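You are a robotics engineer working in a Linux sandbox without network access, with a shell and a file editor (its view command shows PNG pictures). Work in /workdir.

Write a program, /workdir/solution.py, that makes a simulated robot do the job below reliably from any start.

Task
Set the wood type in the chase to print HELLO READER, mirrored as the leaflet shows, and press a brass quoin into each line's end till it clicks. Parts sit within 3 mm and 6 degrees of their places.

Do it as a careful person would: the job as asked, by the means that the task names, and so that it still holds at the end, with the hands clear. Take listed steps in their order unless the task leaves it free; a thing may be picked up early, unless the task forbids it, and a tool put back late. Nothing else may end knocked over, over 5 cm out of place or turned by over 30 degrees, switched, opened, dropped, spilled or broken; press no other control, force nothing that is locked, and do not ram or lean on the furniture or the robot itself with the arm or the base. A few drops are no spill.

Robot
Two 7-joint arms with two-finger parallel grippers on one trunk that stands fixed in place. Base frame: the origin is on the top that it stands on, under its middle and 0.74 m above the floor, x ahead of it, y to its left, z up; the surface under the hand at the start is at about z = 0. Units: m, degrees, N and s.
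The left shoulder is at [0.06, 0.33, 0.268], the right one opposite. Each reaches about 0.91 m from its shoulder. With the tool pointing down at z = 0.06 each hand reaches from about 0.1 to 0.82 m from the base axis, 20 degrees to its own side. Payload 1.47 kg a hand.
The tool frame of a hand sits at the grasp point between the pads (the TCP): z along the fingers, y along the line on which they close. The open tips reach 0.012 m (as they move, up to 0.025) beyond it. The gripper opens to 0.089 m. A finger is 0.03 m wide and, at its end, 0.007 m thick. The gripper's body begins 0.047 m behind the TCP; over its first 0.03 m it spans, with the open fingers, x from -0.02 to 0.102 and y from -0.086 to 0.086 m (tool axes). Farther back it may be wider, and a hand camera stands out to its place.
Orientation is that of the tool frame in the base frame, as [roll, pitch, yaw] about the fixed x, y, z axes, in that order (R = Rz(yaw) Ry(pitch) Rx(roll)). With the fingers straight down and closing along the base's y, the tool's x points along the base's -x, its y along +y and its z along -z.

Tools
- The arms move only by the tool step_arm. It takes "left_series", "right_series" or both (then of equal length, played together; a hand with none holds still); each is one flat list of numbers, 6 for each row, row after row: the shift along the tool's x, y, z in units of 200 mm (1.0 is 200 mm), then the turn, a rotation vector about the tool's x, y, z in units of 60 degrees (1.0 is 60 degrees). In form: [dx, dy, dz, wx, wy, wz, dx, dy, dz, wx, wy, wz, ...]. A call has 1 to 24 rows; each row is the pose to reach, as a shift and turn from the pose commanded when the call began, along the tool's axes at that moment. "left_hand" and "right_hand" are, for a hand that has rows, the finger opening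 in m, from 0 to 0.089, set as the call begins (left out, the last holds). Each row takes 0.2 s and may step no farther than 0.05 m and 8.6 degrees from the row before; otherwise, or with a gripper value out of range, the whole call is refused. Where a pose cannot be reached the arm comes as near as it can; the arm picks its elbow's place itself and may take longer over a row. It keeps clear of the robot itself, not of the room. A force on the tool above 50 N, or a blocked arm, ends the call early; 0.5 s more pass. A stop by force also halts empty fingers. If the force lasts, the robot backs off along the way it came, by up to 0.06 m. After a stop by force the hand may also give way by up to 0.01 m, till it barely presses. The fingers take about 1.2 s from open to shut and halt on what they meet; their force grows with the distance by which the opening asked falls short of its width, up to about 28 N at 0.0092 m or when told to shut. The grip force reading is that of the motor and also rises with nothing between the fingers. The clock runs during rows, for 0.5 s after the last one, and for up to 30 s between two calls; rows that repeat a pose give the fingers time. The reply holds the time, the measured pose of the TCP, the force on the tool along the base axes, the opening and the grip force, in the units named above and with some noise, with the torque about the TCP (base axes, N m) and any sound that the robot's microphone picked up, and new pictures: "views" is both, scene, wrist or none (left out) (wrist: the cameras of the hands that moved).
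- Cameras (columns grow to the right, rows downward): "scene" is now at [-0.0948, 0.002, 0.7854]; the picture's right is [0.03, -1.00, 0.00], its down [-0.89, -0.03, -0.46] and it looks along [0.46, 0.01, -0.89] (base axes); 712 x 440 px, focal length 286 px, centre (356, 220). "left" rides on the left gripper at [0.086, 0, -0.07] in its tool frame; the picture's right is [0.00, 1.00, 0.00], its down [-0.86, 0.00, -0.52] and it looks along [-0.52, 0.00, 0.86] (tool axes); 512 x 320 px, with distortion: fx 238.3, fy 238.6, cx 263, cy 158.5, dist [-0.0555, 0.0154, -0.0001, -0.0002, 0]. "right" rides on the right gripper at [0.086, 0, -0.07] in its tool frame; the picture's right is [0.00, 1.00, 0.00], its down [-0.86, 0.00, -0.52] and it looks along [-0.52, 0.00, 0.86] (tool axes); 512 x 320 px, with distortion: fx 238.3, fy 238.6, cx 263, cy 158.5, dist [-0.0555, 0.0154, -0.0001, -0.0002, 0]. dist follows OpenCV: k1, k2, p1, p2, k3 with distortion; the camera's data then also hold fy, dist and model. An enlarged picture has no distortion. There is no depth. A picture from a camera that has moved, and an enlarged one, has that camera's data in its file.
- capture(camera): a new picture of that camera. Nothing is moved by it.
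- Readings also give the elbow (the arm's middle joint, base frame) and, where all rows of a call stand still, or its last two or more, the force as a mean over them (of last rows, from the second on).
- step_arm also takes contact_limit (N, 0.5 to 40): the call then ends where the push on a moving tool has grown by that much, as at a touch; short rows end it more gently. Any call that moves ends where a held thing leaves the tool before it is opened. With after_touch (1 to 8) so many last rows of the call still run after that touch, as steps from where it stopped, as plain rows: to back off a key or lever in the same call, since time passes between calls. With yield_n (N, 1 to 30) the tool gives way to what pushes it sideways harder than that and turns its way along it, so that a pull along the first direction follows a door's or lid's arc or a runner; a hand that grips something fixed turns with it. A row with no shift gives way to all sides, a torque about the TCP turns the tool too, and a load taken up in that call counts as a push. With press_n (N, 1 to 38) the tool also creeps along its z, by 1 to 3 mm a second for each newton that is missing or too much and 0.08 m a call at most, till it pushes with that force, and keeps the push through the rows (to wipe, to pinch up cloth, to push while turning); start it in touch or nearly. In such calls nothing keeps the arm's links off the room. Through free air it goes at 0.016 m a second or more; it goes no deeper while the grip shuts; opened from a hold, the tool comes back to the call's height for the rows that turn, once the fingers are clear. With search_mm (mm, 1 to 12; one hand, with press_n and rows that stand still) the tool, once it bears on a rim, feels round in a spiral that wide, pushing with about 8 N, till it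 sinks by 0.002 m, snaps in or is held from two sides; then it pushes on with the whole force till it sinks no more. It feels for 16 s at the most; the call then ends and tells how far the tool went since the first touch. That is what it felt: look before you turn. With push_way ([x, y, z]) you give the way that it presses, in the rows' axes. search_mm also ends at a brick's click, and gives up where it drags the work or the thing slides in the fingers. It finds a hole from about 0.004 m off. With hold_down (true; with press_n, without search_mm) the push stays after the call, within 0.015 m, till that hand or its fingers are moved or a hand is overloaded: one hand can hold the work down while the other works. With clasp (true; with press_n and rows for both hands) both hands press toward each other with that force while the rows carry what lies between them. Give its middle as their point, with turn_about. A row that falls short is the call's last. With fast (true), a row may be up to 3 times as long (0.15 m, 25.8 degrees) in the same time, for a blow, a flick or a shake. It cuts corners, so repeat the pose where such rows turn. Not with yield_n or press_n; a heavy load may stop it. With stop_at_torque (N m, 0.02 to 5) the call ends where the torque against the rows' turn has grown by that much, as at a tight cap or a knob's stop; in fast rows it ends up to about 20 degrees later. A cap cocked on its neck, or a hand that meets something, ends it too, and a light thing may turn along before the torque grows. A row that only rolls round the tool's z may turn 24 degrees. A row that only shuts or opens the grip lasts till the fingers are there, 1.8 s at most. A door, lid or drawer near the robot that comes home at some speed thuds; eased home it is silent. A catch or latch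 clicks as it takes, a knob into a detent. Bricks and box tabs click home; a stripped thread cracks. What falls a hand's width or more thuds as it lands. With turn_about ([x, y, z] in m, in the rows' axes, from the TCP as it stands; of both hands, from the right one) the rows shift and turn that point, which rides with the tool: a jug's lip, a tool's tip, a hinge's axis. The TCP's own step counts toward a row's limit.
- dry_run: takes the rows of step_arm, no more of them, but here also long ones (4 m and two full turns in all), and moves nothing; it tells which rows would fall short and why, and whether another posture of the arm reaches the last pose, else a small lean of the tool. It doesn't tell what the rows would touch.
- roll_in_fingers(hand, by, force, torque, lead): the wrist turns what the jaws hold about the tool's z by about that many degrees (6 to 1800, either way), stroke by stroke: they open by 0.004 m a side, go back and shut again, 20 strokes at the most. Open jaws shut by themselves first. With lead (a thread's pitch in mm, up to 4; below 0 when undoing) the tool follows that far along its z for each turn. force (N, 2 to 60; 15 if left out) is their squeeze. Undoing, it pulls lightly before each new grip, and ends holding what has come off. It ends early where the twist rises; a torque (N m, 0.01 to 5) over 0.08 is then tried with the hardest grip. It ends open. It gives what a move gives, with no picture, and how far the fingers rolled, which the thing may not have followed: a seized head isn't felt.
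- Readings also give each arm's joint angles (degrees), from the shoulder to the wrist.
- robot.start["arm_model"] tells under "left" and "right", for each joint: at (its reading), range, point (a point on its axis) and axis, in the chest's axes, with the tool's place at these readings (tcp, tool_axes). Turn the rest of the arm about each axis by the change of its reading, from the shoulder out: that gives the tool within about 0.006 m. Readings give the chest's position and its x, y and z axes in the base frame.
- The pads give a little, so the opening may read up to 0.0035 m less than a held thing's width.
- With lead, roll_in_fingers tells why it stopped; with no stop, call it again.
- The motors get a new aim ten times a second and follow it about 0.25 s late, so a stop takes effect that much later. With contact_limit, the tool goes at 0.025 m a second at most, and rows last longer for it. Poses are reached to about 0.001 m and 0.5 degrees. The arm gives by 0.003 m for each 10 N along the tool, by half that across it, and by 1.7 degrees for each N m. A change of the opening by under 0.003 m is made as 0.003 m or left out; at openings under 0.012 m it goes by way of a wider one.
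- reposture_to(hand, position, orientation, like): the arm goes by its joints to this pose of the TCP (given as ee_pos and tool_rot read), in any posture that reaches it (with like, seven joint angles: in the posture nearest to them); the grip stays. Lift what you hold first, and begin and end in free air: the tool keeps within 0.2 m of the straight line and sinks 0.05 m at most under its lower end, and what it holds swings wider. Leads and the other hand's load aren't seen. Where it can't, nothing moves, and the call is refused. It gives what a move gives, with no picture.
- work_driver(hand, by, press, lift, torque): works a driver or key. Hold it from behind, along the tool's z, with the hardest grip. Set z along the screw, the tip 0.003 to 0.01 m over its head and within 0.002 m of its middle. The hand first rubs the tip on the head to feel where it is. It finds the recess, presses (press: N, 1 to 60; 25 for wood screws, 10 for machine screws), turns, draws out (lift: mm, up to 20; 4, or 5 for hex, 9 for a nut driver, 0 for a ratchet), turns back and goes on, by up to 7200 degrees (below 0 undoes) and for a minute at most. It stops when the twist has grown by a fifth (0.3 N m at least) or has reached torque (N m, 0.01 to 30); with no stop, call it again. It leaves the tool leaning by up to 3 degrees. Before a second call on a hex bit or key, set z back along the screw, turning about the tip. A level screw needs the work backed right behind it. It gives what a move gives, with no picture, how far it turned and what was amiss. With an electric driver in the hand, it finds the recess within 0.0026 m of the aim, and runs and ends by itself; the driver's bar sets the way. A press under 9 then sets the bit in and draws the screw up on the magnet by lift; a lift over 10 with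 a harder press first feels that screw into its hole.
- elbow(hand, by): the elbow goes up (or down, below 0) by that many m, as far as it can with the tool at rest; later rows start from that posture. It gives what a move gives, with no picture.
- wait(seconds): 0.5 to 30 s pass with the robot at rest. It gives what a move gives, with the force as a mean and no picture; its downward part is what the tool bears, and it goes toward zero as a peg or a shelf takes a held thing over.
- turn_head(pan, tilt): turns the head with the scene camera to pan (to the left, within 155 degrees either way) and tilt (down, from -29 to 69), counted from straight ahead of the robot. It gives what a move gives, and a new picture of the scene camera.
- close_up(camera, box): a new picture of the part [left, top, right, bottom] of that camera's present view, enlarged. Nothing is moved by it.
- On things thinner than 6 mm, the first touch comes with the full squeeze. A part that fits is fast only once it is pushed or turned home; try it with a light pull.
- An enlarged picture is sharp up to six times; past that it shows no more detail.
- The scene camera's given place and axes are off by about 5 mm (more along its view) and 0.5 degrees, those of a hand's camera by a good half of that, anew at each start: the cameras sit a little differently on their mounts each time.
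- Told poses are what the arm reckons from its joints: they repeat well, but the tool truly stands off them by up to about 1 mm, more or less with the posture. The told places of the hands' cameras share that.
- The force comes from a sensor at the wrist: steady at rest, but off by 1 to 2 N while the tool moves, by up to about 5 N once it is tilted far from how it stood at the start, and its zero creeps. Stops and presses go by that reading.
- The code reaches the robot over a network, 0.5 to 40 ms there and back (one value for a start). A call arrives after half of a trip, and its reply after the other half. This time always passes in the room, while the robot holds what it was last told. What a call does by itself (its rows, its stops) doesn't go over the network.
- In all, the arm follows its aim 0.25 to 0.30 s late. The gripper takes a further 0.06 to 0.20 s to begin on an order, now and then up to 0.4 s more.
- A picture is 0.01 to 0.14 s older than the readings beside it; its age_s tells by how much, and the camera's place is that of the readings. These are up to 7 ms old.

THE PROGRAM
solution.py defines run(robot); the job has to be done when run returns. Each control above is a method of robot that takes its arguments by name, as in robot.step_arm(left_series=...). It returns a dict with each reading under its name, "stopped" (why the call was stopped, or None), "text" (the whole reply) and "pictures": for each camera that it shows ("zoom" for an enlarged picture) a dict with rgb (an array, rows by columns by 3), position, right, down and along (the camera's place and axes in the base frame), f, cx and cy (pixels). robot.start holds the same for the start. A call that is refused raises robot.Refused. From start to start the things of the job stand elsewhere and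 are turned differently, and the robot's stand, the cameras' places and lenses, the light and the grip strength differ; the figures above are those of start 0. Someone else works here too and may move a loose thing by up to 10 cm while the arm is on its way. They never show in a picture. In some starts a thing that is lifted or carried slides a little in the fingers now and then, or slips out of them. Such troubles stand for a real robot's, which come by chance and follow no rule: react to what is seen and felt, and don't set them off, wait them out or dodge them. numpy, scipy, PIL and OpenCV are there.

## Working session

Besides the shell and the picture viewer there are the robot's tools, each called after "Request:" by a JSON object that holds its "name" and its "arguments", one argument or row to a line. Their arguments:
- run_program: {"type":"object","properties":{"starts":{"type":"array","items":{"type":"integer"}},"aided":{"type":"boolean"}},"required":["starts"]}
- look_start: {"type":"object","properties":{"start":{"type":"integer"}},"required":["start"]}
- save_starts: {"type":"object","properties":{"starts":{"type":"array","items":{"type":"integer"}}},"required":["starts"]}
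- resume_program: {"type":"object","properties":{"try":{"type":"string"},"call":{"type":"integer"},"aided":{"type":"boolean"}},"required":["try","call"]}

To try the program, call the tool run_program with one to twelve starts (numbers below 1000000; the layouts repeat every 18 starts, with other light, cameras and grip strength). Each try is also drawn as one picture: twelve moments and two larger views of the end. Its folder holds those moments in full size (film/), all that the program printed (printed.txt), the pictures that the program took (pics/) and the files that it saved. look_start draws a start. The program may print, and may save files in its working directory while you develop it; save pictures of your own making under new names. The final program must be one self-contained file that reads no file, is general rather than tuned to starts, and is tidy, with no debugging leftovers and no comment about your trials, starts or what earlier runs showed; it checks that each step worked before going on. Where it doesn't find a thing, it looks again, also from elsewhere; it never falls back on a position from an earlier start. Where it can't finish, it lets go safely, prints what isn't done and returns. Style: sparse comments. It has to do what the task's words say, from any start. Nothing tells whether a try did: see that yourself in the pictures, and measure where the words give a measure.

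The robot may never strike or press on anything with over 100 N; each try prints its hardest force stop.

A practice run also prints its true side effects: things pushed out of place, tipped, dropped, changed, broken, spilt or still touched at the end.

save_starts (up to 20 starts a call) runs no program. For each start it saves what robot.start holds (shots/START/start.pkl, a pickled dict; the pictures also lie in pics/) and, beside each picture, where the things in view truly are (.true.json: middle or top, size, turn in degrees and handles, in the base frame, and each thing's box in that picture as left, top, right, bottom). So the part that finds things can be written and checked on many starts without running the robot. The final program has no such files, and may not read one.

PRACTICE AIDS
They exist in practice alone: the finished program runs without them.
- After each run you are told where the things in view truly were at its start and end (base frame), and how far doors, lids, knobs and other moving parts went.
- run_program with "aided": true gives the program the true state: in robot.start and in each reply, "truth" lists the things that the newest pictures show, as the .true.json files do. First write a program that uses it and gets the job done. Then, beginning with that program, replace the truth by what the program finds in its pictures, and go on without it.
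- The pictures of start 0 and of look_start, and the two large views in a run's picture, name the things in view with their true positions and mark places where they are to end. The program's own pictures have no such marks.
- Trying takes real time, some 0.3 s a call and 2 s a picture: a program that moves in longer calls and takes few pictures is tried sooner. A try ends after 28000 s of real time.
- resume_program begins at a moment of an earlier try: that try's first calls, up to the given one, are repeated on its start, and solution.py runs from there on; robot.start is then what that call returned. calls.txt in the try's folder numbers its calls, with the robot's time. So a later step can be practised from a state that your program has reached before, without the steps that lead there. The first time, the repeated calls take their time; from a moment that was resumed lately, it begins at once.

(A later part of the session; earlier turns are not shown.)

```bash
cd /workdir; cat src/b_vision.py
```

```text
# ---------------------------------------------------------------- the things

LINES = ("HELLO", "READER")
QUOIN = "quoin"
LENGTH = 30 * MM
RELIEF = 1.5 * MM
WIDTH = {kind: width * MM for kind, width in dict(
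    H=26.1, E=21.1, L=19.5, O=24.45, R=23.6, A=27.2, D=25.3, F=20.3, B=22.8, P=22.2, quoin=16).items()}

# The mirrored letters as seen from above, in 0.1 mm; "|" begins a counter.
GLYPHS = {
    "H": """-110 119 -5 119 -5 70 -19 68 -19 27 19 27 19 68 5 70 5 119 110 119 110 70 97 68 97 -68 110 -70
            110 -119 5 -119 5 -70 19 -68 19 -19 -19 -19 -19 -68 -5 -70 -5 -119 -110 -119 -110 -70 -97 -68
            -97 68 -110 70""",
    "E": """-85 119 85 119 85 70 73 68 73 -68 85 -70 85 -119 -85 -119 -85 -19 -28 -19 -28 -68 3 -68 3 -15
            -19 -15 -19 21 3 21 3 68 -28 68 -28 27 -85 27""",
    "L": """-28 119 77 119 77 70 65 68 65 -68 77 -70 77 -119 -77 -119 -77 -42 -28 -42 -28 -68 -6 -68 -6 68
            -28 70""",
    "O": """0 119 58 104 90 68 102 12 102 -12 90 -68 58 -104 0 -119 -58 -104 -90 -68 -102 -12 -102 12 -90 68
            -58 104 | 0 68 13 63 20 45 20 -45 13 -63 0 -68 -13 -63 -20 -45 -20 45 -13 63""",
    "R": """97 119 97 70 84 68 84 -68 97 -70 97 -119 -3 -119 -3 -70 13 -68 13 -20 -8 -21 -16 -34 -16 -119
            -97 -119 -97 -70 -86 -68 -83 -30 -75 -18 -62 -7 -75 7 -84 26 -86 64 -78 91 -62 108 -30 119
            | 13 69 13 20 -8 20 -15 29 -15 58 -7 68""",
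    "A": """-54 119 54 119 103 -69 116 -70 116 -119 15 -119 15 -70 30 -68 26 -45 -9 -45 -15 -68 0 -70 0 -119
            -116 -119 -116 -70 -103 -69 | 7 49 19 -11 -5 -11""",
    "D": """106 119 106 70 93 68 93 -68 106 -70 106 -119 -20 -119 -62 -104 -79 -88 -95 -60 -104 -20 -104 20
            -95 62 -80 88 -62 104 -20 119 | 16 68 16 -68 -4 -68 -15 -62 -20 -48 -20 48 -15 62 -4 68""",
    "F": """-81 119 81 119 81 70 68 68 68 -68 81 -70 81 -119 -44 -119 -44 -70 -8 -68 -8 -17 -48 -17 -48 18
            -8 18 -8 68 -33 68 -33 40 -81 40""",
    "B": """93 119 93 70 80 68 80 -68 93 -70 93 -119 -30 -119 -62 -108 -83 -91 -92 -68 -92 -40 -85 -21 -72 -9
            -48 1 -67 13 -83 33 -88 55 -84 86 -65 109 -35 119 | 10 68 10 20 -8 21 -17 35 -17 53 -8 67
            | 10 -17 10 -68 -8 -67 -20 -50 -20 -32 -7 -17""",
    "P": """90 119 90 70 77 68 77 -68 90 -70 90 -119 -19 -119 -19 -70 5 -68 5 -22 -38 -21 -72 -6 -82 6 -89 27
            -89 66 -81 91 -65 109 -30 119 | 5 68 5 18 -7 21 -15 36 -14 56 -6 67""",
}

# The chase's frame lies on the table: x to the right along the lines, y away from its label.
RIM, BED = 18 * MM, 8 * MM
CHASE = np.array([[-94.3, -66], [94.5, 62]]) * MM
SLOTS = np.array([[[-64.2, 10.5], [64.2, 41.5]], [[-79.85, -41.5], [79.85, -10.5]]]) * MM
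PLATES = np.array([[[-61.7, 13], [-49.7, 39]], [[-77.35, -39], [-65.35, -13]]]) * MM
LABEL = np.array([[-52, -59], [52, -48]]) * MM

# The leaflet's frame lies at the middle of its foot. Its page leans back and bears three dark drawings.
PAGE = pose(about("x", 58.5), [0, 0, 2 * MM])
SHEET = np.array([[-213, 0], [213, 0], [213, 303], [-213, 303]]) * MM
DRAWINGS = np.array([[[-189, 231], [-113, 221], [-120, 175], [-195, 186]],
                     [[-78, 113], [34, 100], [23, 29], [-89, 43]],
                     [[71, 102], [183, 102], [183, 28], [71, 28]]]) * MM
LEAFLET_DEPTH = 193 * MM


def rectangle(span, z):
    (x0, y0), (x1, y1) = span
    return np.array([[x0, y0, z], [x1, y0, z], [x1, y1, z], [x0, y1, z]])


def sides(ring):
    return list(zip(ring, np.roll(ring, -1, 0)))


class Outline:
    """Points along a thing's edges, each with its edge's direction and the normals of its two faces."""

    def __init__(self, edges, spacing):
        rows = []
        for a, b, *normals in edges:
            count = max(1, round(np.linalg.norm(b - a) / spacing))
            rows += [[a + (b - a) * (i + 0.5) / count, unit(b - a), *(normals or (UP, UP))] for i in range(count)]
        rows = np.array(rows)
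        self.points, self.tangents, self.normals = rows[:, 0], rows[:, 1], rows[:, 2:]

    def facing(self, eye):
        return (np.einsum("nki,ni->nk", self.normals, unit(eye - self.points)) > 0.08).any(1)


class Shape:
    """A letter block or a quoin: a prism along y, with its origin in the middle and z toward its face."""

    def __init__(self, kind):
        x = WIDTH[kind] / 2 / MM
        right = [(6, -10), (x, -4), (x, 9.7)] if kind == QUOIN else [(x, -11.5), (x, 10)]
        profile = np.array(right + [(-x, z) for x, z in right[::-1]]) * MM
        near, far = (np.insert(profile, 1, y, axis=1) for y in (-LENGTH / 2, LENGTH / 2))
        along = np.array([0.0, 1.0, 0.0])
        faces = [unit(np.cross(b - a, along)) * -1 for a, b in sides(near)]
        edges = [(near[i], far[i], faces[i - 1], faces[i]) for i in range(len(near))]
        for ring, normal in ((near, -along), (far, along)):
            edges += [(a, b, face, normal) for (a, b), face in zip(sides(ring), faces)]
        self.corners = np.vstack([near, far])
        self.outline = Outline(edges, 1.5 * MM)
        self.half = np.array([x * MM, LENGTH / 2, -profile[0, 1]])

    def resting(self, rot, xy, level=0.0):
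        return pose(rot, [*xy[:2], level - (self.corners @ rot[2]).min()])


SHAPES = {kind: Shape(kind) for kind in WIDTH}
HALF_TURN = pose(about("z", 180))
FACE = pose(at=[0, 0, 11.5 * MM - RELIEF / 2])
CHASE_OUTLINE = Outline(sum((sides(rectangle(span, RIM)) for span in (CHASE, *SLOTS)), [])
                        + sum((sides(rectangle(span, BED + 0.5 * MM)) for span in PLATES), []), 4 * MM)
LEAFLET_OUTLINE = Outline(sum((sides(apply(PAGE, np.insert(ring, 2, 0, axis=1))) for ring in (SHEET, *DRAWINGS)), []),
                          20 * MM)
LEAFLET = np.vstack([apply(PAGE, np.insert(SHEET, 2, 0, axis=1)), rectangle([SHEET[0], [SHEET[1, 0], LEAFLET_DEPTH]], 0)])


class Part:
    """A letter block or a quoin; grain is that of the picture in which it was seen."""

    def __init__(self, kind, T, score=0.0, grain=np.inf):
        self.kind, self.T, self.score, self.grain = kind, T, score, grain
        self.shape = SHAPES[kind]

    @property
    def at(self):
        return self.T[:3, 3]

    @property
    def upright(self):
        return self.T[2, 2] > 0.97

    @property
    def corners(self):
        return apply(self.T, self.shape.corners)

    @property
    def symmetric(self):
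        return self.kind in ("O", QUOIN)


# ---------------------------------------------------------------- pictures

def blurred(image, sigma):
    return cv2.GaussianBlur(image, (0, 0), sigma) if sigma > 0.3 else image


def disc(radius):
    return cv2.getStructuringElement(cv2.MORPH_ELLIPSE, (2 * max(1, round(radius)) + 1,) * 2)


def sample(image, pixels):
    return map_coordinates(image, pixels.T[::-1], output=float, order=1, mode="nearest")


def camera_pose(picture):
    axes = np.array([picture[name] for name in ("right", "down", "along")]).T
    return pose(Rotation.from_matrix(axes).as_matrix(), picture["position"])


class View:
    """A picture; mount is how the camera truly sits against its told place, tint its colour cast."""

    def __init__(self, picture, mount, tint=None):
        self.told = camera_pose(picture)
        self.camera = self.told @ mount
        self.f, self.centre = picture["f"], np.array([picture["cx"], picture["cy"]]) - 0.5
        self.rgb = picture["rgb"].astype(np.float32)
        self.size = np.array(self.rgb.shape[1::-1])
        red, _, blue = cv2.split(blurred(self.rgb, 0.8))
        warmth = (red - blue) / (red + blue + 24)
        self.tint = float(np.median(warmth)) if tint is None else tint
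        self.warmth = warmth - self.tint
        self.wood = self.rgb[..., 0] * (1 - self.tint) - 0.5 * self.rgb[..., 2] * (1 + self.tint)

    @property
    def eye(self):
        return self.camera[:3, 3]

    def project(self, points, camera=None):
        local = apply(inv(self.camera if camera is None else camera), points)
        return local[..., :2] / np.maximum(local[..., 2:], 0.01) * self.f + self.centre

    def cast(self, pixels, z):
        """Where the pixels' rays meet the height z."""
        flat = (np.asarray(pixels, float) - self.centre) / self.f
        rays = np.insert(flat, 2, 1, axis=-1) @ self.camera[:3, :3].T
        return self.eye + rays * (z - self.eye[2]) / np.minimum(rays[..., 2:], -0.2)

    def inside(self, pixels, border=0):
        return ((pixels >= border) & (pixels <= self.size - 1 - border)).all(-1)

    def grain(self, point):
        """Metres to a pixel at that point."""
        return max(apply(inv(self.camera), point)[2], 0.05) / self.f

    def plan(self, image, frame, half, pitch):
        """The image seen square to the frame's xy plane; pixel (0, 0) lies at -half."""
        lens = np.array([[self.f, 0, self.centre[0]], [0, self.f, self.centre[1]], [0, 0, 1]])
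        plane = (inv(self.camera) @ frame)[:3, [0, 1, 3]] @ [[pitch, 0, -half], [0, pitch, -half], [0, 0, 1]]
        return cv2.warpPerspective(blurred(image, 0.5 * pitch / self.grain(frame[:3, 3])), lens @ plane,
                                   (round(2 * half / pitch) + 1,) * 2, flags=cv2.WARP_INVERSE_MAP | cv2.INTER_LINEAR)

    def cover(self, solids, grow=0.0):
        """A mask of the pixels on any of these convex point sets."""
        mask = np.zeros(self.rgb.shape[:2], np.uint8)
        for points in solids:
            if (apply(inv(self.camera), points)[:, 2] > 0.02).any():
                hull = cv2.convexHull(np.clip(self.project(points), -9999, 9999).round().astype(np.int32))
                cv2.fillConvexPoly(mask, hull, 1)
                cv2.polylines(mask, [hull], True, 1, 1 + min(round(2 * grow / self.grain(points.mean(0))), 80))
        return mask > 0


def moved(T, spread, x):
    """T moved in its own axes; x counts in units of spread, whose zeros stay fixed."""
    twist = np.array(spread, float)
    twist[twist > 0] *= x
    return T @ pose(turn(twist[3:]), twist[:3])


def newton_step(misses, x, weight=1.0):
    """A least-squares step that also holds x near zero."""
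    miss = misses(x)
    J = np.array([(misses(x + d) - miss) / 0.005 for d in np.eye(len(x)) * 0.005])
    return np.linalg.solve(J * weight @ J.T + np.eye(len(x)), J * weight @ miss + x)


def freedom(shift, degrees):
    return np.r_[np.multiply(shift, MM), np.radians(degrees)]


ON_TABLE = freedom((10, 10, 0), (0, 0, 5))
MOUNT = freedom((3, 3, 4), (0.4, 0.4, 0.4))


def flat_freedom(T, lift=0):
    """Lets a thing slide and turn on its support, whichever of its faces is down."""
    vertical = np.abs(T[2, :3]) > 0.7
    return freedom(np.where(vertical, lift, 10), vertical * 20)


# ---------------------------------------------------------------- finding edges

def edge_steps(view, outline, T, reach, hidden):
    """The strongest colour step within reach (m) of each visible point of the outline."""
    points = apply(T, outline.points)
    pixels = view.project(points)
    reach = max(reach / view.grain(T[:3, 3]), 2.0)
    seen = outline.facing(apply(inv(T), view.eye)) & view.inside(pixels, 3)
    if hidden is not None:
        seen &= sample(hidden.view(np.uint8), pixels) == 0
    index = np.flatnonzero(seen)
    if len(index) < 6:
        return index[:0], np.zeros((0, 2)), np.zeros((0, 2)), np.zeros(0)
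    pixels = pixels[index]
    tangents = unit(view.project(points[index] + outline.tangents[index] @ T[:3, :3].T * MM) - pixels)
    normals = tangents[:, ::-1] * [-1, 1]
    offsets = np.linspace(-reach - 1, reach + 1, int(4 * reach) + 5)
    image = blurred(np.sqrt(view.rgb + 8), max(0.7, reach / 12))
    profile = 0
    for aside in (-2, -1, 0, 1, 2):
        grid = (pixels + aside * tangents)[:, None] + offsets[:, None] * normals[:, None]
        profile = profile + cv2.remap(image, grid.astype(np.float32), None, cv2.INTER_LINEAR,
                                      borderMode=cv2.BORDER_REPLICATE) / 5
    slope = np.linalg.norm(np.gradient(profile, offsets, axis=1), axis=2)
    peaks = (slope[:, 1:-1] >= slope[:, :-2]) & (slope[:, 1:-1] > slope[:, 2:])
    best = 1 + (slope[:, 1:-1] * peaks * np.exp(-(offsets[1:-1] / reach) ** 2)).argmax(1)
    before, top, after = (slope[np.arange(len(best)), best + k] for k in (-1, 0, 1))
    shift = np.clip(0.5 * (before - after) / np.minimum(before - 2 * top + after, -1e-6), -1, 1)
    found = pixels + (offsets[best] + shift * (offsets[1] - offsets[0]))[:, None] * normals
    return index, found, normals, np.clip((top * peaks.any(1) - 0.05) / 0.1, 0, 1)


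def fit_outline(view, outline, T, spread, reaches, hidden=None):
    """Fits a pose to the edges, searching so many mm round them; also gives the share of edges found."""
    x = np.zeros(np.count_nonzero(spread))

    def misses(x):
        return ((view.project(apply(moved(T, spread, x), outline.points[index])) - found) * normals).sum(1)

    for reach in reaches:
        index, found, normals, trust = edge_steps(view, outline, moved(T, spread, x), reach * MM, hidden)
        if trust.sum() < 6:
            return T, 0.0
        slack = max(0.3 * reach * MM / view.grain(T[:3, 3]), 0.6)
        for _ in range(5):
            x = x - newton_step(misses, x, trust / (slack ** 2 + misses(x) ** 2))
    return moved(T, spread, x), float(np.mean(trust * np.exp(-(misses(x) / (1.5 * slack)) ** 2)))


def fit_chase(view, guess, hidden):
    """The chase's pose in a close view, searched for up to some 15 mm round the guess."""
    fits = [fit_outline(view, CHASE_OUTLINE, shifted(guess, [x * MM, y * MM, 0]), ON_TABLE, (6, 4, 2.5), hidden)
            for x, y in itertools.product((0, -9, 9), repeat=2)]
    T = max(fits, key=lambda fit: fit[1])[0]
    return fit_outline(view, CHASE_OUTLINE, T, freedom((10, 10, 10), (2, 2, 3)), (4, 2.5, 1.5, 1, 0.7), hidden)


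def solve_mount(sightings, chase, mount_spread, chase_spread):
    """The camera's mount and the chase's pose that best agree with where the views show the chase."""
    marks = CHASE_OUTLINE.points[::8]

    def misses(x):
        mount, T = moved(np.eye(4), mount_spread, x[:6]), moved(chase, chase_spread, x[6:])
        rows = []
        for view, seen in sightings:
            pixels = view.project(apply(seen, marks))
            miss = (view.project(apply(T, marks), view.told @ mount) - pixels)[view.inside(pixels)]
            rows.append(miss.ravel() * view.grain(seen[:3, 3]) / MM)
        return np.concatenate(rows)

    x = np.zeros(6 + np.count_nonzero(chase_spread))
    for _ in range(4):
        x = x - newton_step(misses, x)
    return moved(np.eye(4), mount_spread, x[:6]), moved(chase, chase_spread, x[6:]), np.sqrt(np.mean(misses(x) ** 2))


def chase_guesses(view):
    """The likeliest poses of the chase, best first."""
    pitch, half = 3 * MM, 0.6
    frame = pose(at=[0.35, 0, RIM])

    def contrast(light, warmth):
        layers = np.dstack([light, 4 * warmth]).astype(np.float32)
        return np.clip(layers - blurred(layers, 4), -0.4, 0.4)

    drawing = np.zeros((81, 81, 2), np.float32)
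    for span, value in ((CHASE, (-0.35, -0.08)), *((slot, (-0.45, -0.08)) for slot in SLOTS),
                        *((plate, (0.2, 0.3)) for plate in PLATES), (LABEL, (0.25, 0))):
        cv2.fillConvexPoly(drawing, ((rectangle(span, 0)[:, :2] / pitch + 40) * 16).astype(np.int32), value, shift=4)
    drawing = contrast(*cv2.split(blurred(drawing, 0.8)))
    light = np.log(view.rgb.mean(2) + 10)
    seen = view.plan(np.ones_like(light), frame, half, pitch) > 0.99
    plan = contrast(view.plan(light, frame, half, pitch), view.plan(view.warmth, frame, half, pitch))
    plan = np.where(cv2.erode(seen.view(np.uint8), disc(8))[..., None], plan, np.float32(0.1))
    angles = range(0, 360, 5)
    scores = np.array([cv2.matchTemplate(plan, cv2.warpAffine(drawing, cv2.getRotationMatrix2D((40, 40), -angle, 1), (81, 81)),
                                         cv2.TM_CCORR_NORMED) for angle in angles])
    for _ in range(4):
        i, row, column = np.unravel_index(scores.argmax(), scores.shape)
        yield pose(about("z", angles[i]), [*(frame[:2, 3] + (np.array([column, row]) + 40) * pitch - half), 0])
        scores[:, max(row - 8, 0):row + 9, max(column - 8, 0):column + 9] = 0


def find_leaflet(views, chase):
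    """Searches behind the chase for the pale page; gives its pose and the share of its edges that show."""
    grid = np.stack(np.meshgrid(np.arange(-0.3, 0.3, 0.006), np.arange(0.08, 0.36, 0.005), [0.0]), -1).reshape(-1, 3)
    paper = np.cross(PAGE[:3, 2], LEAFLET_OUTLINE.tangents) * 6 * MM
    lights = [blurred(np.log(view.rgb.mean(2) + 10), 0.8) for view in views]
    fits = []
    for angle in np.arange(-16, 16.1, 2):
        turned, score = pose(about("z", angle)), 0
        for view, light in zip(views, lights):
            pale, dark = (cv2.remap(light, view.project(apply(chase, apply(turned, points) + grid[:, None])).astype(np.float32),
                                    None, cv2.INTER_LINEAR, borderValue=np.nan)
                          for points in (LEAFLET_OUTLINE.points + paper, LEAFLET_OUTLINE.points - paper))
            score = score + np.nansum(np.tanh((pale - dark) / 0.3), axis=1)
        fits.append((chase @ shifted(turned, grid[score.argmax()]), score.max() / len(paper)))
    return max(fits, key=lambda fit: fit[1])


def find_clutter(view, known):
    """Footprints (centre, size, angle) and heights of the boxes and trays on the table."""
    pitch, half = 3 * MM, 0.75
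    frame = pose(at=[0.35, 0, 0.01])
    warmth = view.plan(view.warmth * ~view.cover(known, 8 * MM), frame, half, pitch)
    closed = cv2.morphologyEx((warmth > 0.22).view(np.uint8), cv2.MORPH_CLOSE, disc(3))
    bulky = cv2.morphologyEx(closed, cv2.MORPH_OPEN, disc(7))
    thin = cv2.morphologyEx(warmth, cv2.MORPH_TOPHAT, disc(6)) > 0.1
    boxes = []
    for mask, height in ((bulky, 0.19), (thin.view(np.uint8), 0.028)):
        for contour in cv2.findContours(mask, cv2.RETR_EXTERNAL, cv2.CHAIN_APPROX_SIMPLE)[0]:
            centre, size, angle = cv2.minAreaRect(contour)
            if 0.06 < max(size) * pitch < 0.35 and min(size) * pitch > 0.04:
                at = frame[:2, 3] + np.array(centre) * pitch - half
                boxes.append((pose(about("z", angle), [*at, 0]), np.array([*np.array(size) * pitch / 2, height])))
    return boxes


# ---------------------------------------------------------------- finding parts

@functools.cache
def face_picture(letter, blur):
    """Wood (1) and ink (0) at 0.2 mm to a pixel, with the block's middle at pixel 120; blur is in mm."""
    picture = np.ones((241, 241), np.float32)
    for value, ring in zip((0, 1, 1), GLYPHS[letter].split("|")):
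        cv2.fillPoly(picture, [np.array(ring.split(), np.int32).reshape(-1, 2) + 240], value, shift=1)
    return blurred(picture, blur / 0.2)


def on_face(letter, xy):
    return (np.abs(xy) <= SHAPES[letter].half[:2] - 0.7 * MM).all(-1)


def normalised(values):
    return unit(values - values.mean())


@functools.cache
def stencils():
    """Every letter at every 15 degrees, on a patch of 21 by 21 pixels of 2 mm."""
    grid = (np.indices((21, 21))[::-1].reshape(2, -1).T - 10) * 2 * MM
    names = list(itertools.product(GLYPHS, range(0, 360, 15)))
    masks, patterns = np.zeros((2, len(grid), len(names)), np.float32)
    for i, (letter, angle) in enumerate(names):
        xy = grid @ about("z", angle)[:2, :2]
        mask = on_face(letter, xy)
        masks[mask, i] = 1
        patterns[mask, i] = normalised(sample(face_picture(letter, 1.3), xy[mask] / (0.2 * MM) + 120))
    return names, masks, patterns


def fit_face(view, letter, T, spread, blur):
    """Fits a block's pose to the look of its face, blurred by so many mm; the score is their correlation."""
    grain = view.grain(T[:3, 3])
    ticks = np.arange(-15, 15.01, 1.5 * blur) * MM
    xy = np.stack(np.meshgrid(ticks, ticks), -1).reshape(-1, 2)
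    sight = unit(apply(inv(T @ FACE), view.eye))
    smear = sight[:2] / max(sight[2], 0.4) * RELIEF / 2
    xy = xy[on_face(letter, xy)]
    points = apply(FACE, np.insert(xy, 2, 0, axis=1))
    picture = face_picture(letter, round(float(np.hypot(blur, 0.7 * grain / MM)), 1))
    wanted = normalised(np.minimum(*(sample(picture, (xy + side * smear) / (0.2 * MM) + 120) for side in (-1, 1))))
    low = np.clip(view.project(T[:3, 3]) - 0.035 / grain, 0, view.size - 2).astype(int)
    high = low + int(0.07 / grain) + 2
    image = blurred(view.wood[low[1]:high[1], low[0]:high[0]], blur * MM / grain)

    def misses(x):
        return 30 * (normalised(sample(image, view.project(apply(moved(T, spread, x), points)) - low)) - wanted)

    x = np.zeros(np.count_nonzero(spread))
    for _ in range(8):
        step = newton_step(misses, x)
        x = x - step
        if np.abs(step).max() < 0.01:
            break
    return Part(letter, moved(T, spread, x), 1 - np.sum(misses(x) ** 2) / 1800, grain)


def read_letters(view, frame, half, hidden, letters=GLYPHS, spread=freedom((5, 5, 0), (0, 0, 15))):
    """The blocks whose faces lie in or near the frame's xy plane."""
    pitch = 2 * MM
    names, masks, patterns = stencils()
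    plan, warmth, shown = (view.plan(image, frame, half + 10 * pitch, pitch)
                           for image in (view.wood, view.warmth, (~hidden).astype(np.float32)))
    mean, square = cv2.blur(plan, (13, 13)), cv2.blur(plan ** 2, (13, 13))
    likely = (cv2.blur(warmth, (13, 13)) > 0.03) & (square > 1.04 * mean ** 2) & (cv2.erode(shown, disc(6)) > 0.9)
    cells = np.argwhere(likely[10:-10, 10:-10])
    windows = np.lib.stride_tricks.sliding_window_view(plan, (21, 21))
    scores = np.zeros((len(cells), len(names)), np.float32)
    for first in range(0, len(cells), 4000):
        patches = windows[tuple(cells[first:first + 4000].T)].reshape(-1, 441)
        variance = patches ** 2 @ masks - (patches @ masks) ** 2 / masks.sum(0)
        scores[first:first + 4000] = patches @ patterns / np.sqrt(np.maximum(variance, 1))
    scores *= [letter in letters for letter, _ in names]
    best, parts = scores.max(1, initial=0), []
    for _ in range(60):
        if best.max(initial=0) < 0.72:
            break
        distance = np.linalg.norm(cells - cells[best.argmax()], axis=1) * pitch
        near = np.flatnonzero(distance < 4 * MM)
        ranking, tried, fits = scores[near].max(0), [], []
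        for i in np.argsort(-ranking)[:8]:
            letter, angle = names[i]
            if ranking[i] > ranking.max() - 0.12 and not any(letter == a and abs(wrap(angle - b)) < 40 for a, b in tried):
                tried.append(names[i])
                xy = cells[near[scores[near, i].argmax()]][::-1] * pitch - half
                fits.append(fit_face(view, letter, frame @ pose(about("z", angle), [*xy, 0]) @ inv(FACE), spread, 1.0))
        fits = [fit_face(view, fit.kind, fit.T, spread, 0.45) for fit in fits if fit.score > 0.86]
        part = max(fits, key=lambda fit: fit.score, default=None)
        found = part is not None and part.score > 0.87
        if found:
            parts.append(part)
        best[distance < (17 * MM if found else 7 * MM)] = 0
    return parts


def fit_solid(view, kind, hull, rests, level=0.0):
    """Fits a shape, lying in one of the given ways, to a patch's hull and then to the edges."""
    shape = SHAPES[kind]
    directions = np.array([about("z", angle)[:2, 0] for angle in range(0, 360, 15)])
    extent = (hull @ directions.T).max(0)
    middle = 2 * extent @ directions / len(directions)
    guesses = []
    for rest in rests:
        tries = []
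        for angle in range(0, 180, 6):
            T = shape.resting(about("z", angle) @ rest, [0, 0], level)
            T[:3, 3] = view.cast(middle, T[2, 3])
            miss = extent - (view.project(apply(T, shape.corners)) @ directions.T).max(0)
            tries.append((np.std(miss - directions @ (2 * miss @ directions / len(directions))), T))
        miss, T = min(tries, key=lambda pair: pair[0])
        guesses += [(miss, T), (miss, nudged(T, np.r_[0, 0, 0, UP * np.pi]))]
    fits = [Part(kind, *fit_outline(view, shape.outline, T, flat_freedom(T), (3, 2, 1.2, 0.8)), view.grain(T[:3, 3]))
            for _, T in guesses]
    return max(fits, key=lambda fit: fit.score)


def read_quoins(view, hidden):
    """Brass patches of a quoin's size, each with the pose that fits it best."""
    grain = view.grain(view.cast(view.size / 2, 0.01))
    darkest = view.rgb.min(2)
    glint = (darkest > 190) & (cv2.morphologyEx(darkest, cv2.MORPH_TOPHAT, np.ones((int(0.025 / grain),) * 2)) > 50)
    brass = (((view.warmth > 0.2) | glint) & ~hidden).view(np.uint8)
    brass = cv2.morphologyEx(cv2.morphologyEx(brass, cv2.MORPH_CLOSE, disc(0.7 * MM / grain)), cv2.MORPH_OPEN, disc(1))
    count, labels, stats, centres = cv2.connectedComponentsWithStats(brass)
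    parts = []
    for i in range(1, count):
        if not 150 < stats[i, cv2.CC_STAT_AREA] * (view.grain(view.cast(centres[i], 0.01)) / MM) ** 2 < 1600:
            continue
        patch = labels == i
        red, green, blue = view.rgb[patch].mean(0)
        if np.percentile(view.warmth[patch], 80) < 0.33 or green - blue < 0.4 * (red - blue):
            continue
        hull = cv2.convexHull(np.argwhere(patch)[:, ::-1].astype(np.int32))[:, 0]
        if view.inside(hull, 2).all():
            parts.append(fit_solid(view, QUOIN, hull, [about("y", 90), np.eye(3), about("x", 90), about("y", 180)]))
    return [part for part in parts if part.score > 0.4]
```

```bash
cd /workdir; cat src/c_arm.py src/d_plan.py
```

```text
# ---------------------------------------------------------------- arms

class Kinematics:
    """One arm's joints; follow() foretells the postures that it takes along a path."""

    def __init__(self, start, hand):
        model = start["arm_model"][hand]
        chest = pose(np.array(start["chest axes"]).T, start["chest position"])
        self.zero = np.radians(model["at"])
        usual = np.array([180, 90, 70, 180, 100, 180, 180])
        self.limits = np.radians([np.maximum(np.array(model["range"])[:, 0] + 4, -usual),
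                                  np.minimum(np.array(model["range"])[:, 1] - 4, usual)])
        self.points = apply(chest, model["point"])
        self.axes = unit(np.array(model["axis"]) @ chest[:3, :3].T)
        tool = Rotation.from_matrix(np.array(model["tool_axes"]).T).as_matrix()
        self.tool = chest @ pose(tool, model["tcp"])
        self.shoulder = self.points[0]
        self.column = rod([*self.shoulder[:2], -0.1], self.shoulder, 0.068)

    def may_reach(self, T):
        return 0.12 < np.linalg.norm(apply(T, UP * -0.25) - self.shoulder) < 0.77

    def may_spin(self, q, A, B, spin):
        """Rules out turns that lie far beyond the last joint's range."""
        swing = wrap(heading(apply(B, UP * -0.25) - self.shoulder) - heading(apply(A, UP * -0.25) - self.shoulder))
        return abs(np.degrees(q[6]) - (spin - swing) * np.sign(self.axes[6] @ self.tool[:3, 2])) < 225

    def forward(self, q):
        rot, at = np.eye(3), np.zeros(3)
        points, axes = np.empty((7, 3)), np.empty((7, 3))
        for i in range(7):
            points[i], axes[i] = rot @ self.points[i] + at, rot @ self.axes[i]
            rot = rot @ turn(self.axes[i] * (q[i] - self.zero[i]))
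            at = points[i] - rot @ self.points[i]
        return pose(rot, at) @ self.tool, points, axes

    def boxes(self, q):
        """The arm in this posture, as obstacles to the other."""
        T, points, _ = self.forward(q)
        links = [*points[[1, 2, 3, 4, 6]], apply(T, UP * -0.03)]
        return [rod(a, b, 0.06) for a, b in zip(links, links[1:])] + [box(T, (0, -0.01, -0.11), (0.1, 0.01, -0.07), 0.015)]

    def follow(self, q, path):
        """Returns the last posture and the joints' places at each pose, or None if out of reach."""
        places = []
        slack = np.radians([1, 8, 25, 1, 25, 1, 1])
        low, high = np.minimum(self.limits[0], q - slack), np.maximum(self.limits[1], q + slack)
        T, points, axes = self.forward(q)
        for goal in path:
            before = q
            for _ in range(6):
                error = np.r_[goal[:3, 3] - T[:3, 3], cv2.Rodrigues(goal[:3, :3] @ T[:3, :3].T)[0].ravel()]
                if np.abs(error[:3]).max() < 0.001 and np.abs(error[3:]).max() < 0.005:
                    break
                J = np.vstack([np.cross(axes, T[:3, 3] - points).T, axes.T])
                q = q + J.T @ np.linalg.solve(J @ J.T + 1e-5 * np.eye(6), error)
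                T, points, axes = self.forward(q)
            else:
                return None
            if (q < low).any() or (q > high).any() or np.abs(q - before).max() > np.radians(30):
                return None
            places.append(points)
        return q, np.array(places)


class Body:
    """The robot's controls, in terms of base-frame poses."""

    def __init__(self, robot):
        self.robot = robot
        self.state = robot.start
        self.arms = {hand: Kinematics(robot.start, hand) for hand in HANDS}

    def tool(self, hand):
        rot = Rotation.from_euler("xyz", self.state[hand + "_tool_rot"], degrees=True).as_matrix()
        return pose(rot, self.state[hand + "_ee_pos"])

    def joints(self, hand):
        return np.radians(self.state[hand + "_joint angles"])

    def opening(self, hand):
        return self.state[hand + "_opening"]

    def force(self, hand):
        return np.array(self.state[hand + "_contact_force"])

    def rows(self, hand, path):
        back, rows, last = inv(self.tool(hand)), [], np.zeros(3)
        for T in path:
            step = back @ T
            short = np.degrees(rotvec(step[:3, :3]))
            last = min(short, short - 360 * unit(short), key=lambda way: np.linalg.norm(way - last))
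            rows.append([*map(float, step[:3, 3] / 0.2), *map(float, last / 60)])
        return rows

    def step(self, hand, rows, opening=None, **options):
        options[hand + "_series"] = [value for row in rows for value in row]
        if opening is not None:
            options[hand + "_hand"] = float(opening)
        try:
            self.state = self.robot.step_arm(**options)
        except self.robot.Refused as refusal:
            raise Trouble(str(refusal)) from None
        return self.state["stopped"]

    def follow(self, hand, path, opening=None, **options):
        """Plays the path; returns why it was stopped, or None."""
        path = list(path)
        while path:
            here = self.tool(hand)
            distance, angle = gap(here, path[0])
            if distance > 0.048 or angle > 8:
                path[:1] = glide(here, path[0])
            count = len(list(itertools.takewhile(lambda T: gap(here, T)[1] < 165, path[:24])))
            stopped = self.step(hand, self.rows(hand, path[:count]), opening, **options)
            if stopped:
                return stopped
            distance, angle = gap(self.tool(hand), path[count - 1])
            if "press_n" not in options and (distance > 0.006 or angle > 4):
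                return "fell short"
            path, opening = path[count:], None
        return None

    def go(self, hand, *goals, step=0.04, **options):
        stops = [self.tool(hand), *goals]
        return self.follow(hand, sum((glide(A, B, step) for A, B in zip(stops, goals)), []), **options)

    def fingers(self, hand):
        """Convex point sets that enclose the fingers."""
        y = self.opening(hand) / 2 / MM
        pieces = (((-15, y, -14), (15, y + 7, 24.5)), ((-8, y, -25), (8, y + 14, 17)), ((-9, y, -60), (9, y + 30, -20)))
        return [apply(self.tool(hand), corners(*piece) * [1, side, 1] * MM) for piece in pieces for side in (-1, 1)]

    def grip(self, hand, opening):
        if abs(self.opening(hand) - opening) > 2 * MM:
            self.step(hand, [[0.0] * 6], opening)

    def holds(self, hand, width):
        return self.state[hand + "_gripper_force"] > 8 and -3.8 * MM < self.opening(hand) - width < 1.5 * MM

    def reaches(self, hand, path):
        """Asks the robot itself whether it can pass these poses."""
        keep = [self.tool(hand)]
        for T, following in zip(path, path[1:] + [None]):
            if following is not None:
                done, ahead = T[:3, 3] - keep[-1][:3, 3], following[:3, 3] - T[:3, 3]
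                bends = np.linalg.norm(unit(done) - unit(ahead)) > 0.2 and np.linalg.norm(done) > 0.002
                if not bends and gap(keep[-1], T)[1] < 45:
                    continue
            keep.append(T)
        try:
            reply = self.robot.dry_run(**{hand + "_series": sum(self.rows(hand, keep[1:25]), [])})
        except self.robot.Refused:
            return True
        if "fall short" in reply["text"]: log("DRY", reply["text"])  #D
        return "fall short" not in reply["text"]

    def raise_elbow(self, hand):
        shoulder, elbow, wrist = self.arms[hand].forward(self.joints(hand))[1][[1, 3, 4]]
        if abs(unit(np.cross(wrist - shoulder, UP)) @ (elbow - shoulder)) > 0.07:
            with contextlib.suppress(self.robot.Refused):
                self.state = self.robot.elbow(hand=hand, by=0.4)


class Eyes:
    """The cameras, with what has been learnt of their mounts and colour casts."""

    def __init__(self, body):
        self.body = body
        self.lenses = dict(body.state["pictures"])
        self.mounts = {camera: np.eye(4) for camera in CAMERAS}
        self.tints = dict.fromkeys(CAMERAS)
        self.in_tool = {hand: inv(body.tool(hand)) @ camera_pose(self.lenses[hand]) for hand in HANDS}

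    def size(self, camera):
        return np.array(self.lenses[camera]["rgb"].shape[1::-1])

    def place(self, camera):
        return self.body.tool(camera) @ self.in_tool[camera] if camera in HANDS else camera_pose(self.lenses[camera])

    def pixels(self, camera, points):
        """Where the points lie in the camera's own, distorted picture, and how far off they are."""
        lens, local = self.lenses[camera], apply(inv(self.place(camera)), points)
        flat = local[:, :2] / np.maximum(local[:, 2:], 0.01)
        square = np.minimum((flat ** 2).sum(1, keepdims=True), 2)
        k1, k2 = lens.get("dist", (0, 0))[:2]
        return flat * (1 + k1 * square + k2 * square ** 2) * lens["f"] + [lens["cx"], lens["cy"]], local[:, 2]

    def zoom(self, camera, middle, factor):
        span = self.size(camera) / np.clip(factor, 1, 6)
        corner = np.clip(middle - span / 2, 0, self.size(camera) - span)
        reply = self.body.robot.close_up(camera=camera, box=[int(round(v)) for v in (*corner, *(corner + span))])
        view = View(reply["pictures"]["zoom"], self.mounts[camera], self.tints[camera])
        keep(view=reply["pictures"]["zoom"], camera=camera, mount=self.mounts[camera], tint=self.tints[camera], tool=self.body.tool(camera) if camera in HANDS else None, truth=reply.get("truth"))  #D
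        return view

    def wide(self, camera):
        self.tints[camera] = None
        view = self.zoom(camera, self.size(camera) / 2, 1)
        self.tints[camera] = view.tint
        return view

    def look(self, camera, points):
        pixels, _ = self.pixels(camera, points)
        return self.zoom(camera, (pixels.min(0) + pixels.max(0)) / 2, np.min(self.size(camera) / np.ptp(pixels, axis=0)))

    def tiles(self, camera, points):
        """Overlapping enlargements that show these points at about a millimetre to the pixel."""
        pixels, depths = self.pixels(camera, points)
        size = self.size(camera)
        seen = ((pixels > 0) & (pixels < size)).all(1)
        if not seen.any():
            return
        pixels, grain = pixels[seen], np.percentile(depths[seen], 70) / self.lenses[camera]["f"]
        factor = np.clip(grain / (1.15 * MM), 1, 6)
        inner = size / factor - 0.05 / grain
        counts = np.ceil((np.ptp(pixels, axis=0) + 1) / inner)
        cell = (np.ptp(pixels, axis=0) + 1) / counts
        for index in np.unique((pixels - pixels.min(0)) // cell, axis=0):
            yield self.zoom(camera, pixels.min(0) + (index + 0.5) * cell, np.min(size / (cell + 0.05 / grain)))

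    def viewpoint(self, hand, point, yaw, lean, distance):
        """The tool's pose that brings the point to the middle of its camera's picture."""
        rot = pointing_down(yaw, lean)
        return pose(rot, point - rot @ apply(self.in_tool[hand], UP * distance))

    def turn_head(self, pan, tilt):
        self.body.state = self.body.robot.turn_head(pan=pan, tilt=tilt)
        self.lenses["scene"] = self.body.state["pictures"]["scene"]

# ---------------------------------------------------------------- keeping clear

TIP = 24.5 * MM
OPEN = 0.089
HOVER = pose(at=[0, 0, -0.05])
PARKED = {hand: pose(pointing_down(0, 12), [0.27, y, 0.6]) for hand, y in zip(HANDS, (0.24, -0.24))}
PAD = np.stack(np.meshgrid(np.arange(-14, 15, 2), [0], np.arange(-12.5, 24, 2)), -1).reshape(-1, 3) * MM


def other(hand):
    return HANDS[1 - HANDS.index(hand)]


def balls(points, radius):
    return np.insert(np.array(points, float), 3, radius, axis=1)


@functools.cache
def hand_balls(opening):
    """Balls that fill a hand, in its tool frame; those behind the fingers include a margin."""
    y = opening / 2 / MM
    finger = np.vstack([balls([(x, y + 3.5, z) for x in (-12, -6, 0, 6, 12) for z in (21.5, 15, 7, -1, -11)], 4.5),
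                        balls([(0, y + 7.5, z) for z in (11, 2, -8, -18)], 9),
                        balls([(0, y + 14, -30), (0, y / 2 + 36, -42), (0, y / 2 + 51, -52)], 16)])
    return np.vstack([finger, finger * [1, -1, 1, 1],
                      balls(box_points((-14, -43, -105), (24, 43, -55), 25), 18),
                      balls([(-43, 0, -92), (-43, 0, -108), (70, 0, -100), (48, 0, -118)], 24),
                      balls([(92, 0, -80)], 31),
                      balls([(0, 0, z) for z in range(-135, -300, -30)], 51)]) * MM


def laden(part, hold, width):
    load = apply(inv(hold), box_points(-part.shape.half + 4 * MM, part.shape.half - 4 * MM, 12 * MM))
    return np.vstack([hand_balls(width), balls(load, 5 * MM)])


def box(T, low, high, radius=0.0):
    """An obstacle: its pose, half its size and the radius by which it is rounded out."""
    return T @ pose(at=np.add(low, high) / 2), np.subtract(high, low) / 2, radius


def rod(a, b, radius):
    way = np.subtract(b, a)
    return box(pose(Rotation.align_vectors([way], [UP])[0].as_matrix(), a), (0, 0, 0), UP * np.linalg.norm(way), radius)


def part_box(part):
    return part.T, part.shape.half + [0, 0, 0.5 * MM], 0.0


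TABLE = box(np.eye(4), (-2, -2, -1), (2, 2, -2.5 * MM))
MAST = [box(np.eye(4), (-0.1, -0.025, 0.085), (0.075, 0.025, 0.1), 3 * MM), rod((0, 0, -0.1), (0, 0, 0.01), 0.06),
        rod((0, 0, 0), (0, 0, 0.1), 0.04), rod((0, 0, 0.1), (-0.095, 0, 0.785), 0.025)]
ELBOW_ROOM = np.array([[0, 0, 0.055, 0.055], [0, 0, 0.14, 0.115]])


def clearance(boxes, centres, radii):
    """For each set of balls (the first axis of centres), its least gap to the obstacles, up to 12 mm."""
    gaps = np.ones(centres.shape[:2])
    bottoms, span = centres[..., 2] - radii, np.array([centres.min((0, 1)), centres.max((0, 1))])
    for T, half, radius in boxes:
        extent = np.abs(T[:3, :3]) @ half + radius + 12 * MM
        if (np.abs(T[:3, 3] - span.mean(0)) > extent + np.ptp(span, axis=0) / 2 + np.max(radii)).any():
            continue
        near = bottoms < T[2, 3] + extent[2]
        beyond = np.abs(apply(inv(T), centres[near])) - half
        distance = np.linalg.norm(np.maximum(beyond, 0), axis=1) + np.minimum(beyond.max(1, initial=-9), 0) - radius
        gaps[near] = np.minimum(gaps[near], distance)
    return np.minimum((gaps - radii).min(1), 12 * MM)


def room_for(boxes, poses, hand):
    poses = np.array(poses)
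    return clearance(boxes, hand[:, :3] @ poses[:, :3, :3].transpose(0, 2, 1) + poses[:, None, :3, 3], hand[:, 3])


def room_for_arm(boxes, joints):
    shares = np.linspace(0, 1, 5)[:, None]
    links = [joints[:, a, None] * (1 - shares) + joints[:, b, None] * shares for a, b in ((2, 3), (3, 4), (4, 6))]
    return clearance(boxes, np.concatenate(links, axis=1), 0.06)


def raised(T, hand, height):
    return shifted(T, UP * max(0, height - (apply(T, hand[:, :3])[:, 2] - hand[:, 3]).min()))


def backed_off(T):
    return shifted(T @ pose(at=UP * -0.03), UP * 0.025)


def detour(A, B, spin, hub, shares):
    """From A to B by way of the hub, where the tool turns from one share of its whole turn to the other."""
    if hub is None:
        return glide(A, B, spin=spin)
    rest = rotvec(A[:3, :3].T @ about("z", -spin) @ B[:3, :3])
    stops = [pose(about("z", spin * t) @ A[:3, :3] @ turn(rest * t), [*hub, (A[2, 3] + B[2, 3]) / 2]) for t in shares]
    return sum((glide(P, Q, spin=spin * share) for P, Q, share
                in zip([A, *stops], [*stops, B], np.diff([0, *shares, 1]))), [])


def routes(arm, q, A, B, hand, boxes, then=()):
    """Clear paths from A to B after which the arm can also pass the poses in then; each with its last posture."""
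    ends = room_for(boxes, [A, B], hand)
    if ends[1] < 0 or not arm.may_reach(B):
        return
    short = wrap(yaw_of(B) - yaw_of(A))
    hubs = [(0.4, arm.shoulder[1] * 0.9), (0.33, 0)]
    ways = [(None, None), *itertools.product(hubs, [(0.5, 0.5), (0, 1), (0, 0), (1, 1)])]
    for (hub, shares), spin in itertools.product(ways, (short, short - np.copysign(360, short))):
        if not arm.may_spin(q, A, B, spin):
            continue
        last = None
        for height in (0.045, 0.12, 0.21, 0.31):
            tops = raised(A, hand, height), raised(B, hand, height)
            if last is not None and np.allclose(tops, last):
                continue
            last = tops
            path = distinct([A] + glide(A, tops[0]) + detour(*tops, spin, hub, shares) + glide(tops[1], B))[1:] or [B]
            leeway = [np.array([gap(T, end)[0] for T in path]) * 0.1 - 0.5 * MM for end in (A, B)]
            if (room_for(boxes, path, hand) < np.minimum(np.minimum(*(ends[:, None] + leeway)), 10 * MM)).any():
                continue
            reached = arm.follow(q, path + list(then))
            if reached is None:
                break
            links = room_for_arm([item for item in boxes if item is not arm.column], reached[1])
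            if links.min() >= min(links[0], 0):
                yield path, reached[0]
                break


def distinct(path):
    return path[:1] + [B for A, B in zip(path, path[1:]) if not np.allclose(A, B, atol=1e-4)]


# ---------------------------------------------------------------- ways to hold a part

class Move:
    """How a hand takes a part; hold is the tool's pose in the part's frame.

    The part goes into the chase, turned by facing, or else onto the table with its axes rolled.
    """

    def __init__(self, hand, part, hold, opening, facing=None, rolled=None):
        self.hand, self.part, self.hold, self.opening = hand, part, hold, opening
        self.facing, self.rolled = facing, rolled
        self.width = round(2 * np.abs(hold[:3, 1]) @ part.shape.half, 4)

    def over(self, T):
        return T @ self.facing @ self.hold

    @property
    def pick(self):
        return self.part.T @ self.hold

    @property
    def load(self):
        return laden(self.part, self.hold, self.width)

    def lifted(self, boxes):
        """Where the hand takes the part first: straight up, or back along the fingers under an overhang."""
        ways = [shifted(self.pick, UP * 0.035), shifted(self.pick @ HOVER, UP * 0.005)]
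        return ways[int(np.argmax(room_for(boxes, ways, self.load) + [3 * MM, 0]))]


def setting_holds(part):
    """Upright holds across the part's length, the pads a little behind the side that will meet its neighbour."""
    x, _, z = part.shape.half
    for cost, back in enumerate((3, 1, 7)):
        for yaw in (0, 180):
            yield cost, pose(pointing_down(yaw), [x - (back + 15) * MM, 0, (13 if part.kind == QUOIN else 12) * MM - z + TIP])


def staging_holds(part, boxes):
    """Holds at any lean, by cost, each with its opening and a roll about the closing line that rights the part."""
    found = []
    for axis, side in itertools.product(np.flatnonzero(np.abs(part.T[2, :3]) < 0.3), (-1, 1)):
        line, width = side * part.T[:3, axis], 2 * part.shape.half[axis]
        yaw, across = heading(line) + 90, np.arange(3) != axis
        for roll, lean in itertools.product((0, 82, -82), (0, 10, -10, 20, -20, 28, -28, 36, 45, 54, 62)):
            rolled = pose(turn(line * np.radians(roll))) @ part.T
            if roll and rolled[2, 2] < part.T[2, 2] + 0.5:
                continue
            rot = pointing_down(yaw, lean)
            low = part.corners[:, 2].min() + 15 * MM * abs(rot[2, 0])
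            picks = [pose(rot, [*part.at[:2], low + rise * MM] + about("z", yaw)[:, 0] * aside * MM - rot[:, 2] * TIP)
                     for rise in (1.5, 6, 11) for aside in range(-16, 17, 4)]
            holds = inv(part.T) @ np.array(picks)
            overlap = np.array([4 * (np.abs(apply(hold, PAD)) < part.shape.half)[:, across].all(1).sum() for hold in holds])
            puts = part.shape.resting(rolled[:3, :3], [0, 0]) @ holds
            for cost, spare in enumerate((12 * MM, 6 * MM)):
                hand = hand_balls(round(width + spare, 3))
                fits = (overlap > 90) & (room_for(boxes, picks, hand) > 0.5 * MM) & (room_for([TABLE], puts, hand) > 2.5 * MM)
                if fits.any():
                    best = np.argmax(np.minimum(overlap, 260) * fits)
                    cost += (abs(lean) + abs(lean + roll)) / 60 - min(overlap[best], 260) / 150 + 4 * (rolled[2, 2] < 0.9) * (not roll)
                    found.append((cost, holds[best], round(width + spare, 3), rolled[:3, :3]))
                    break
    return sorted(found, key=lambda item: item[0])
```

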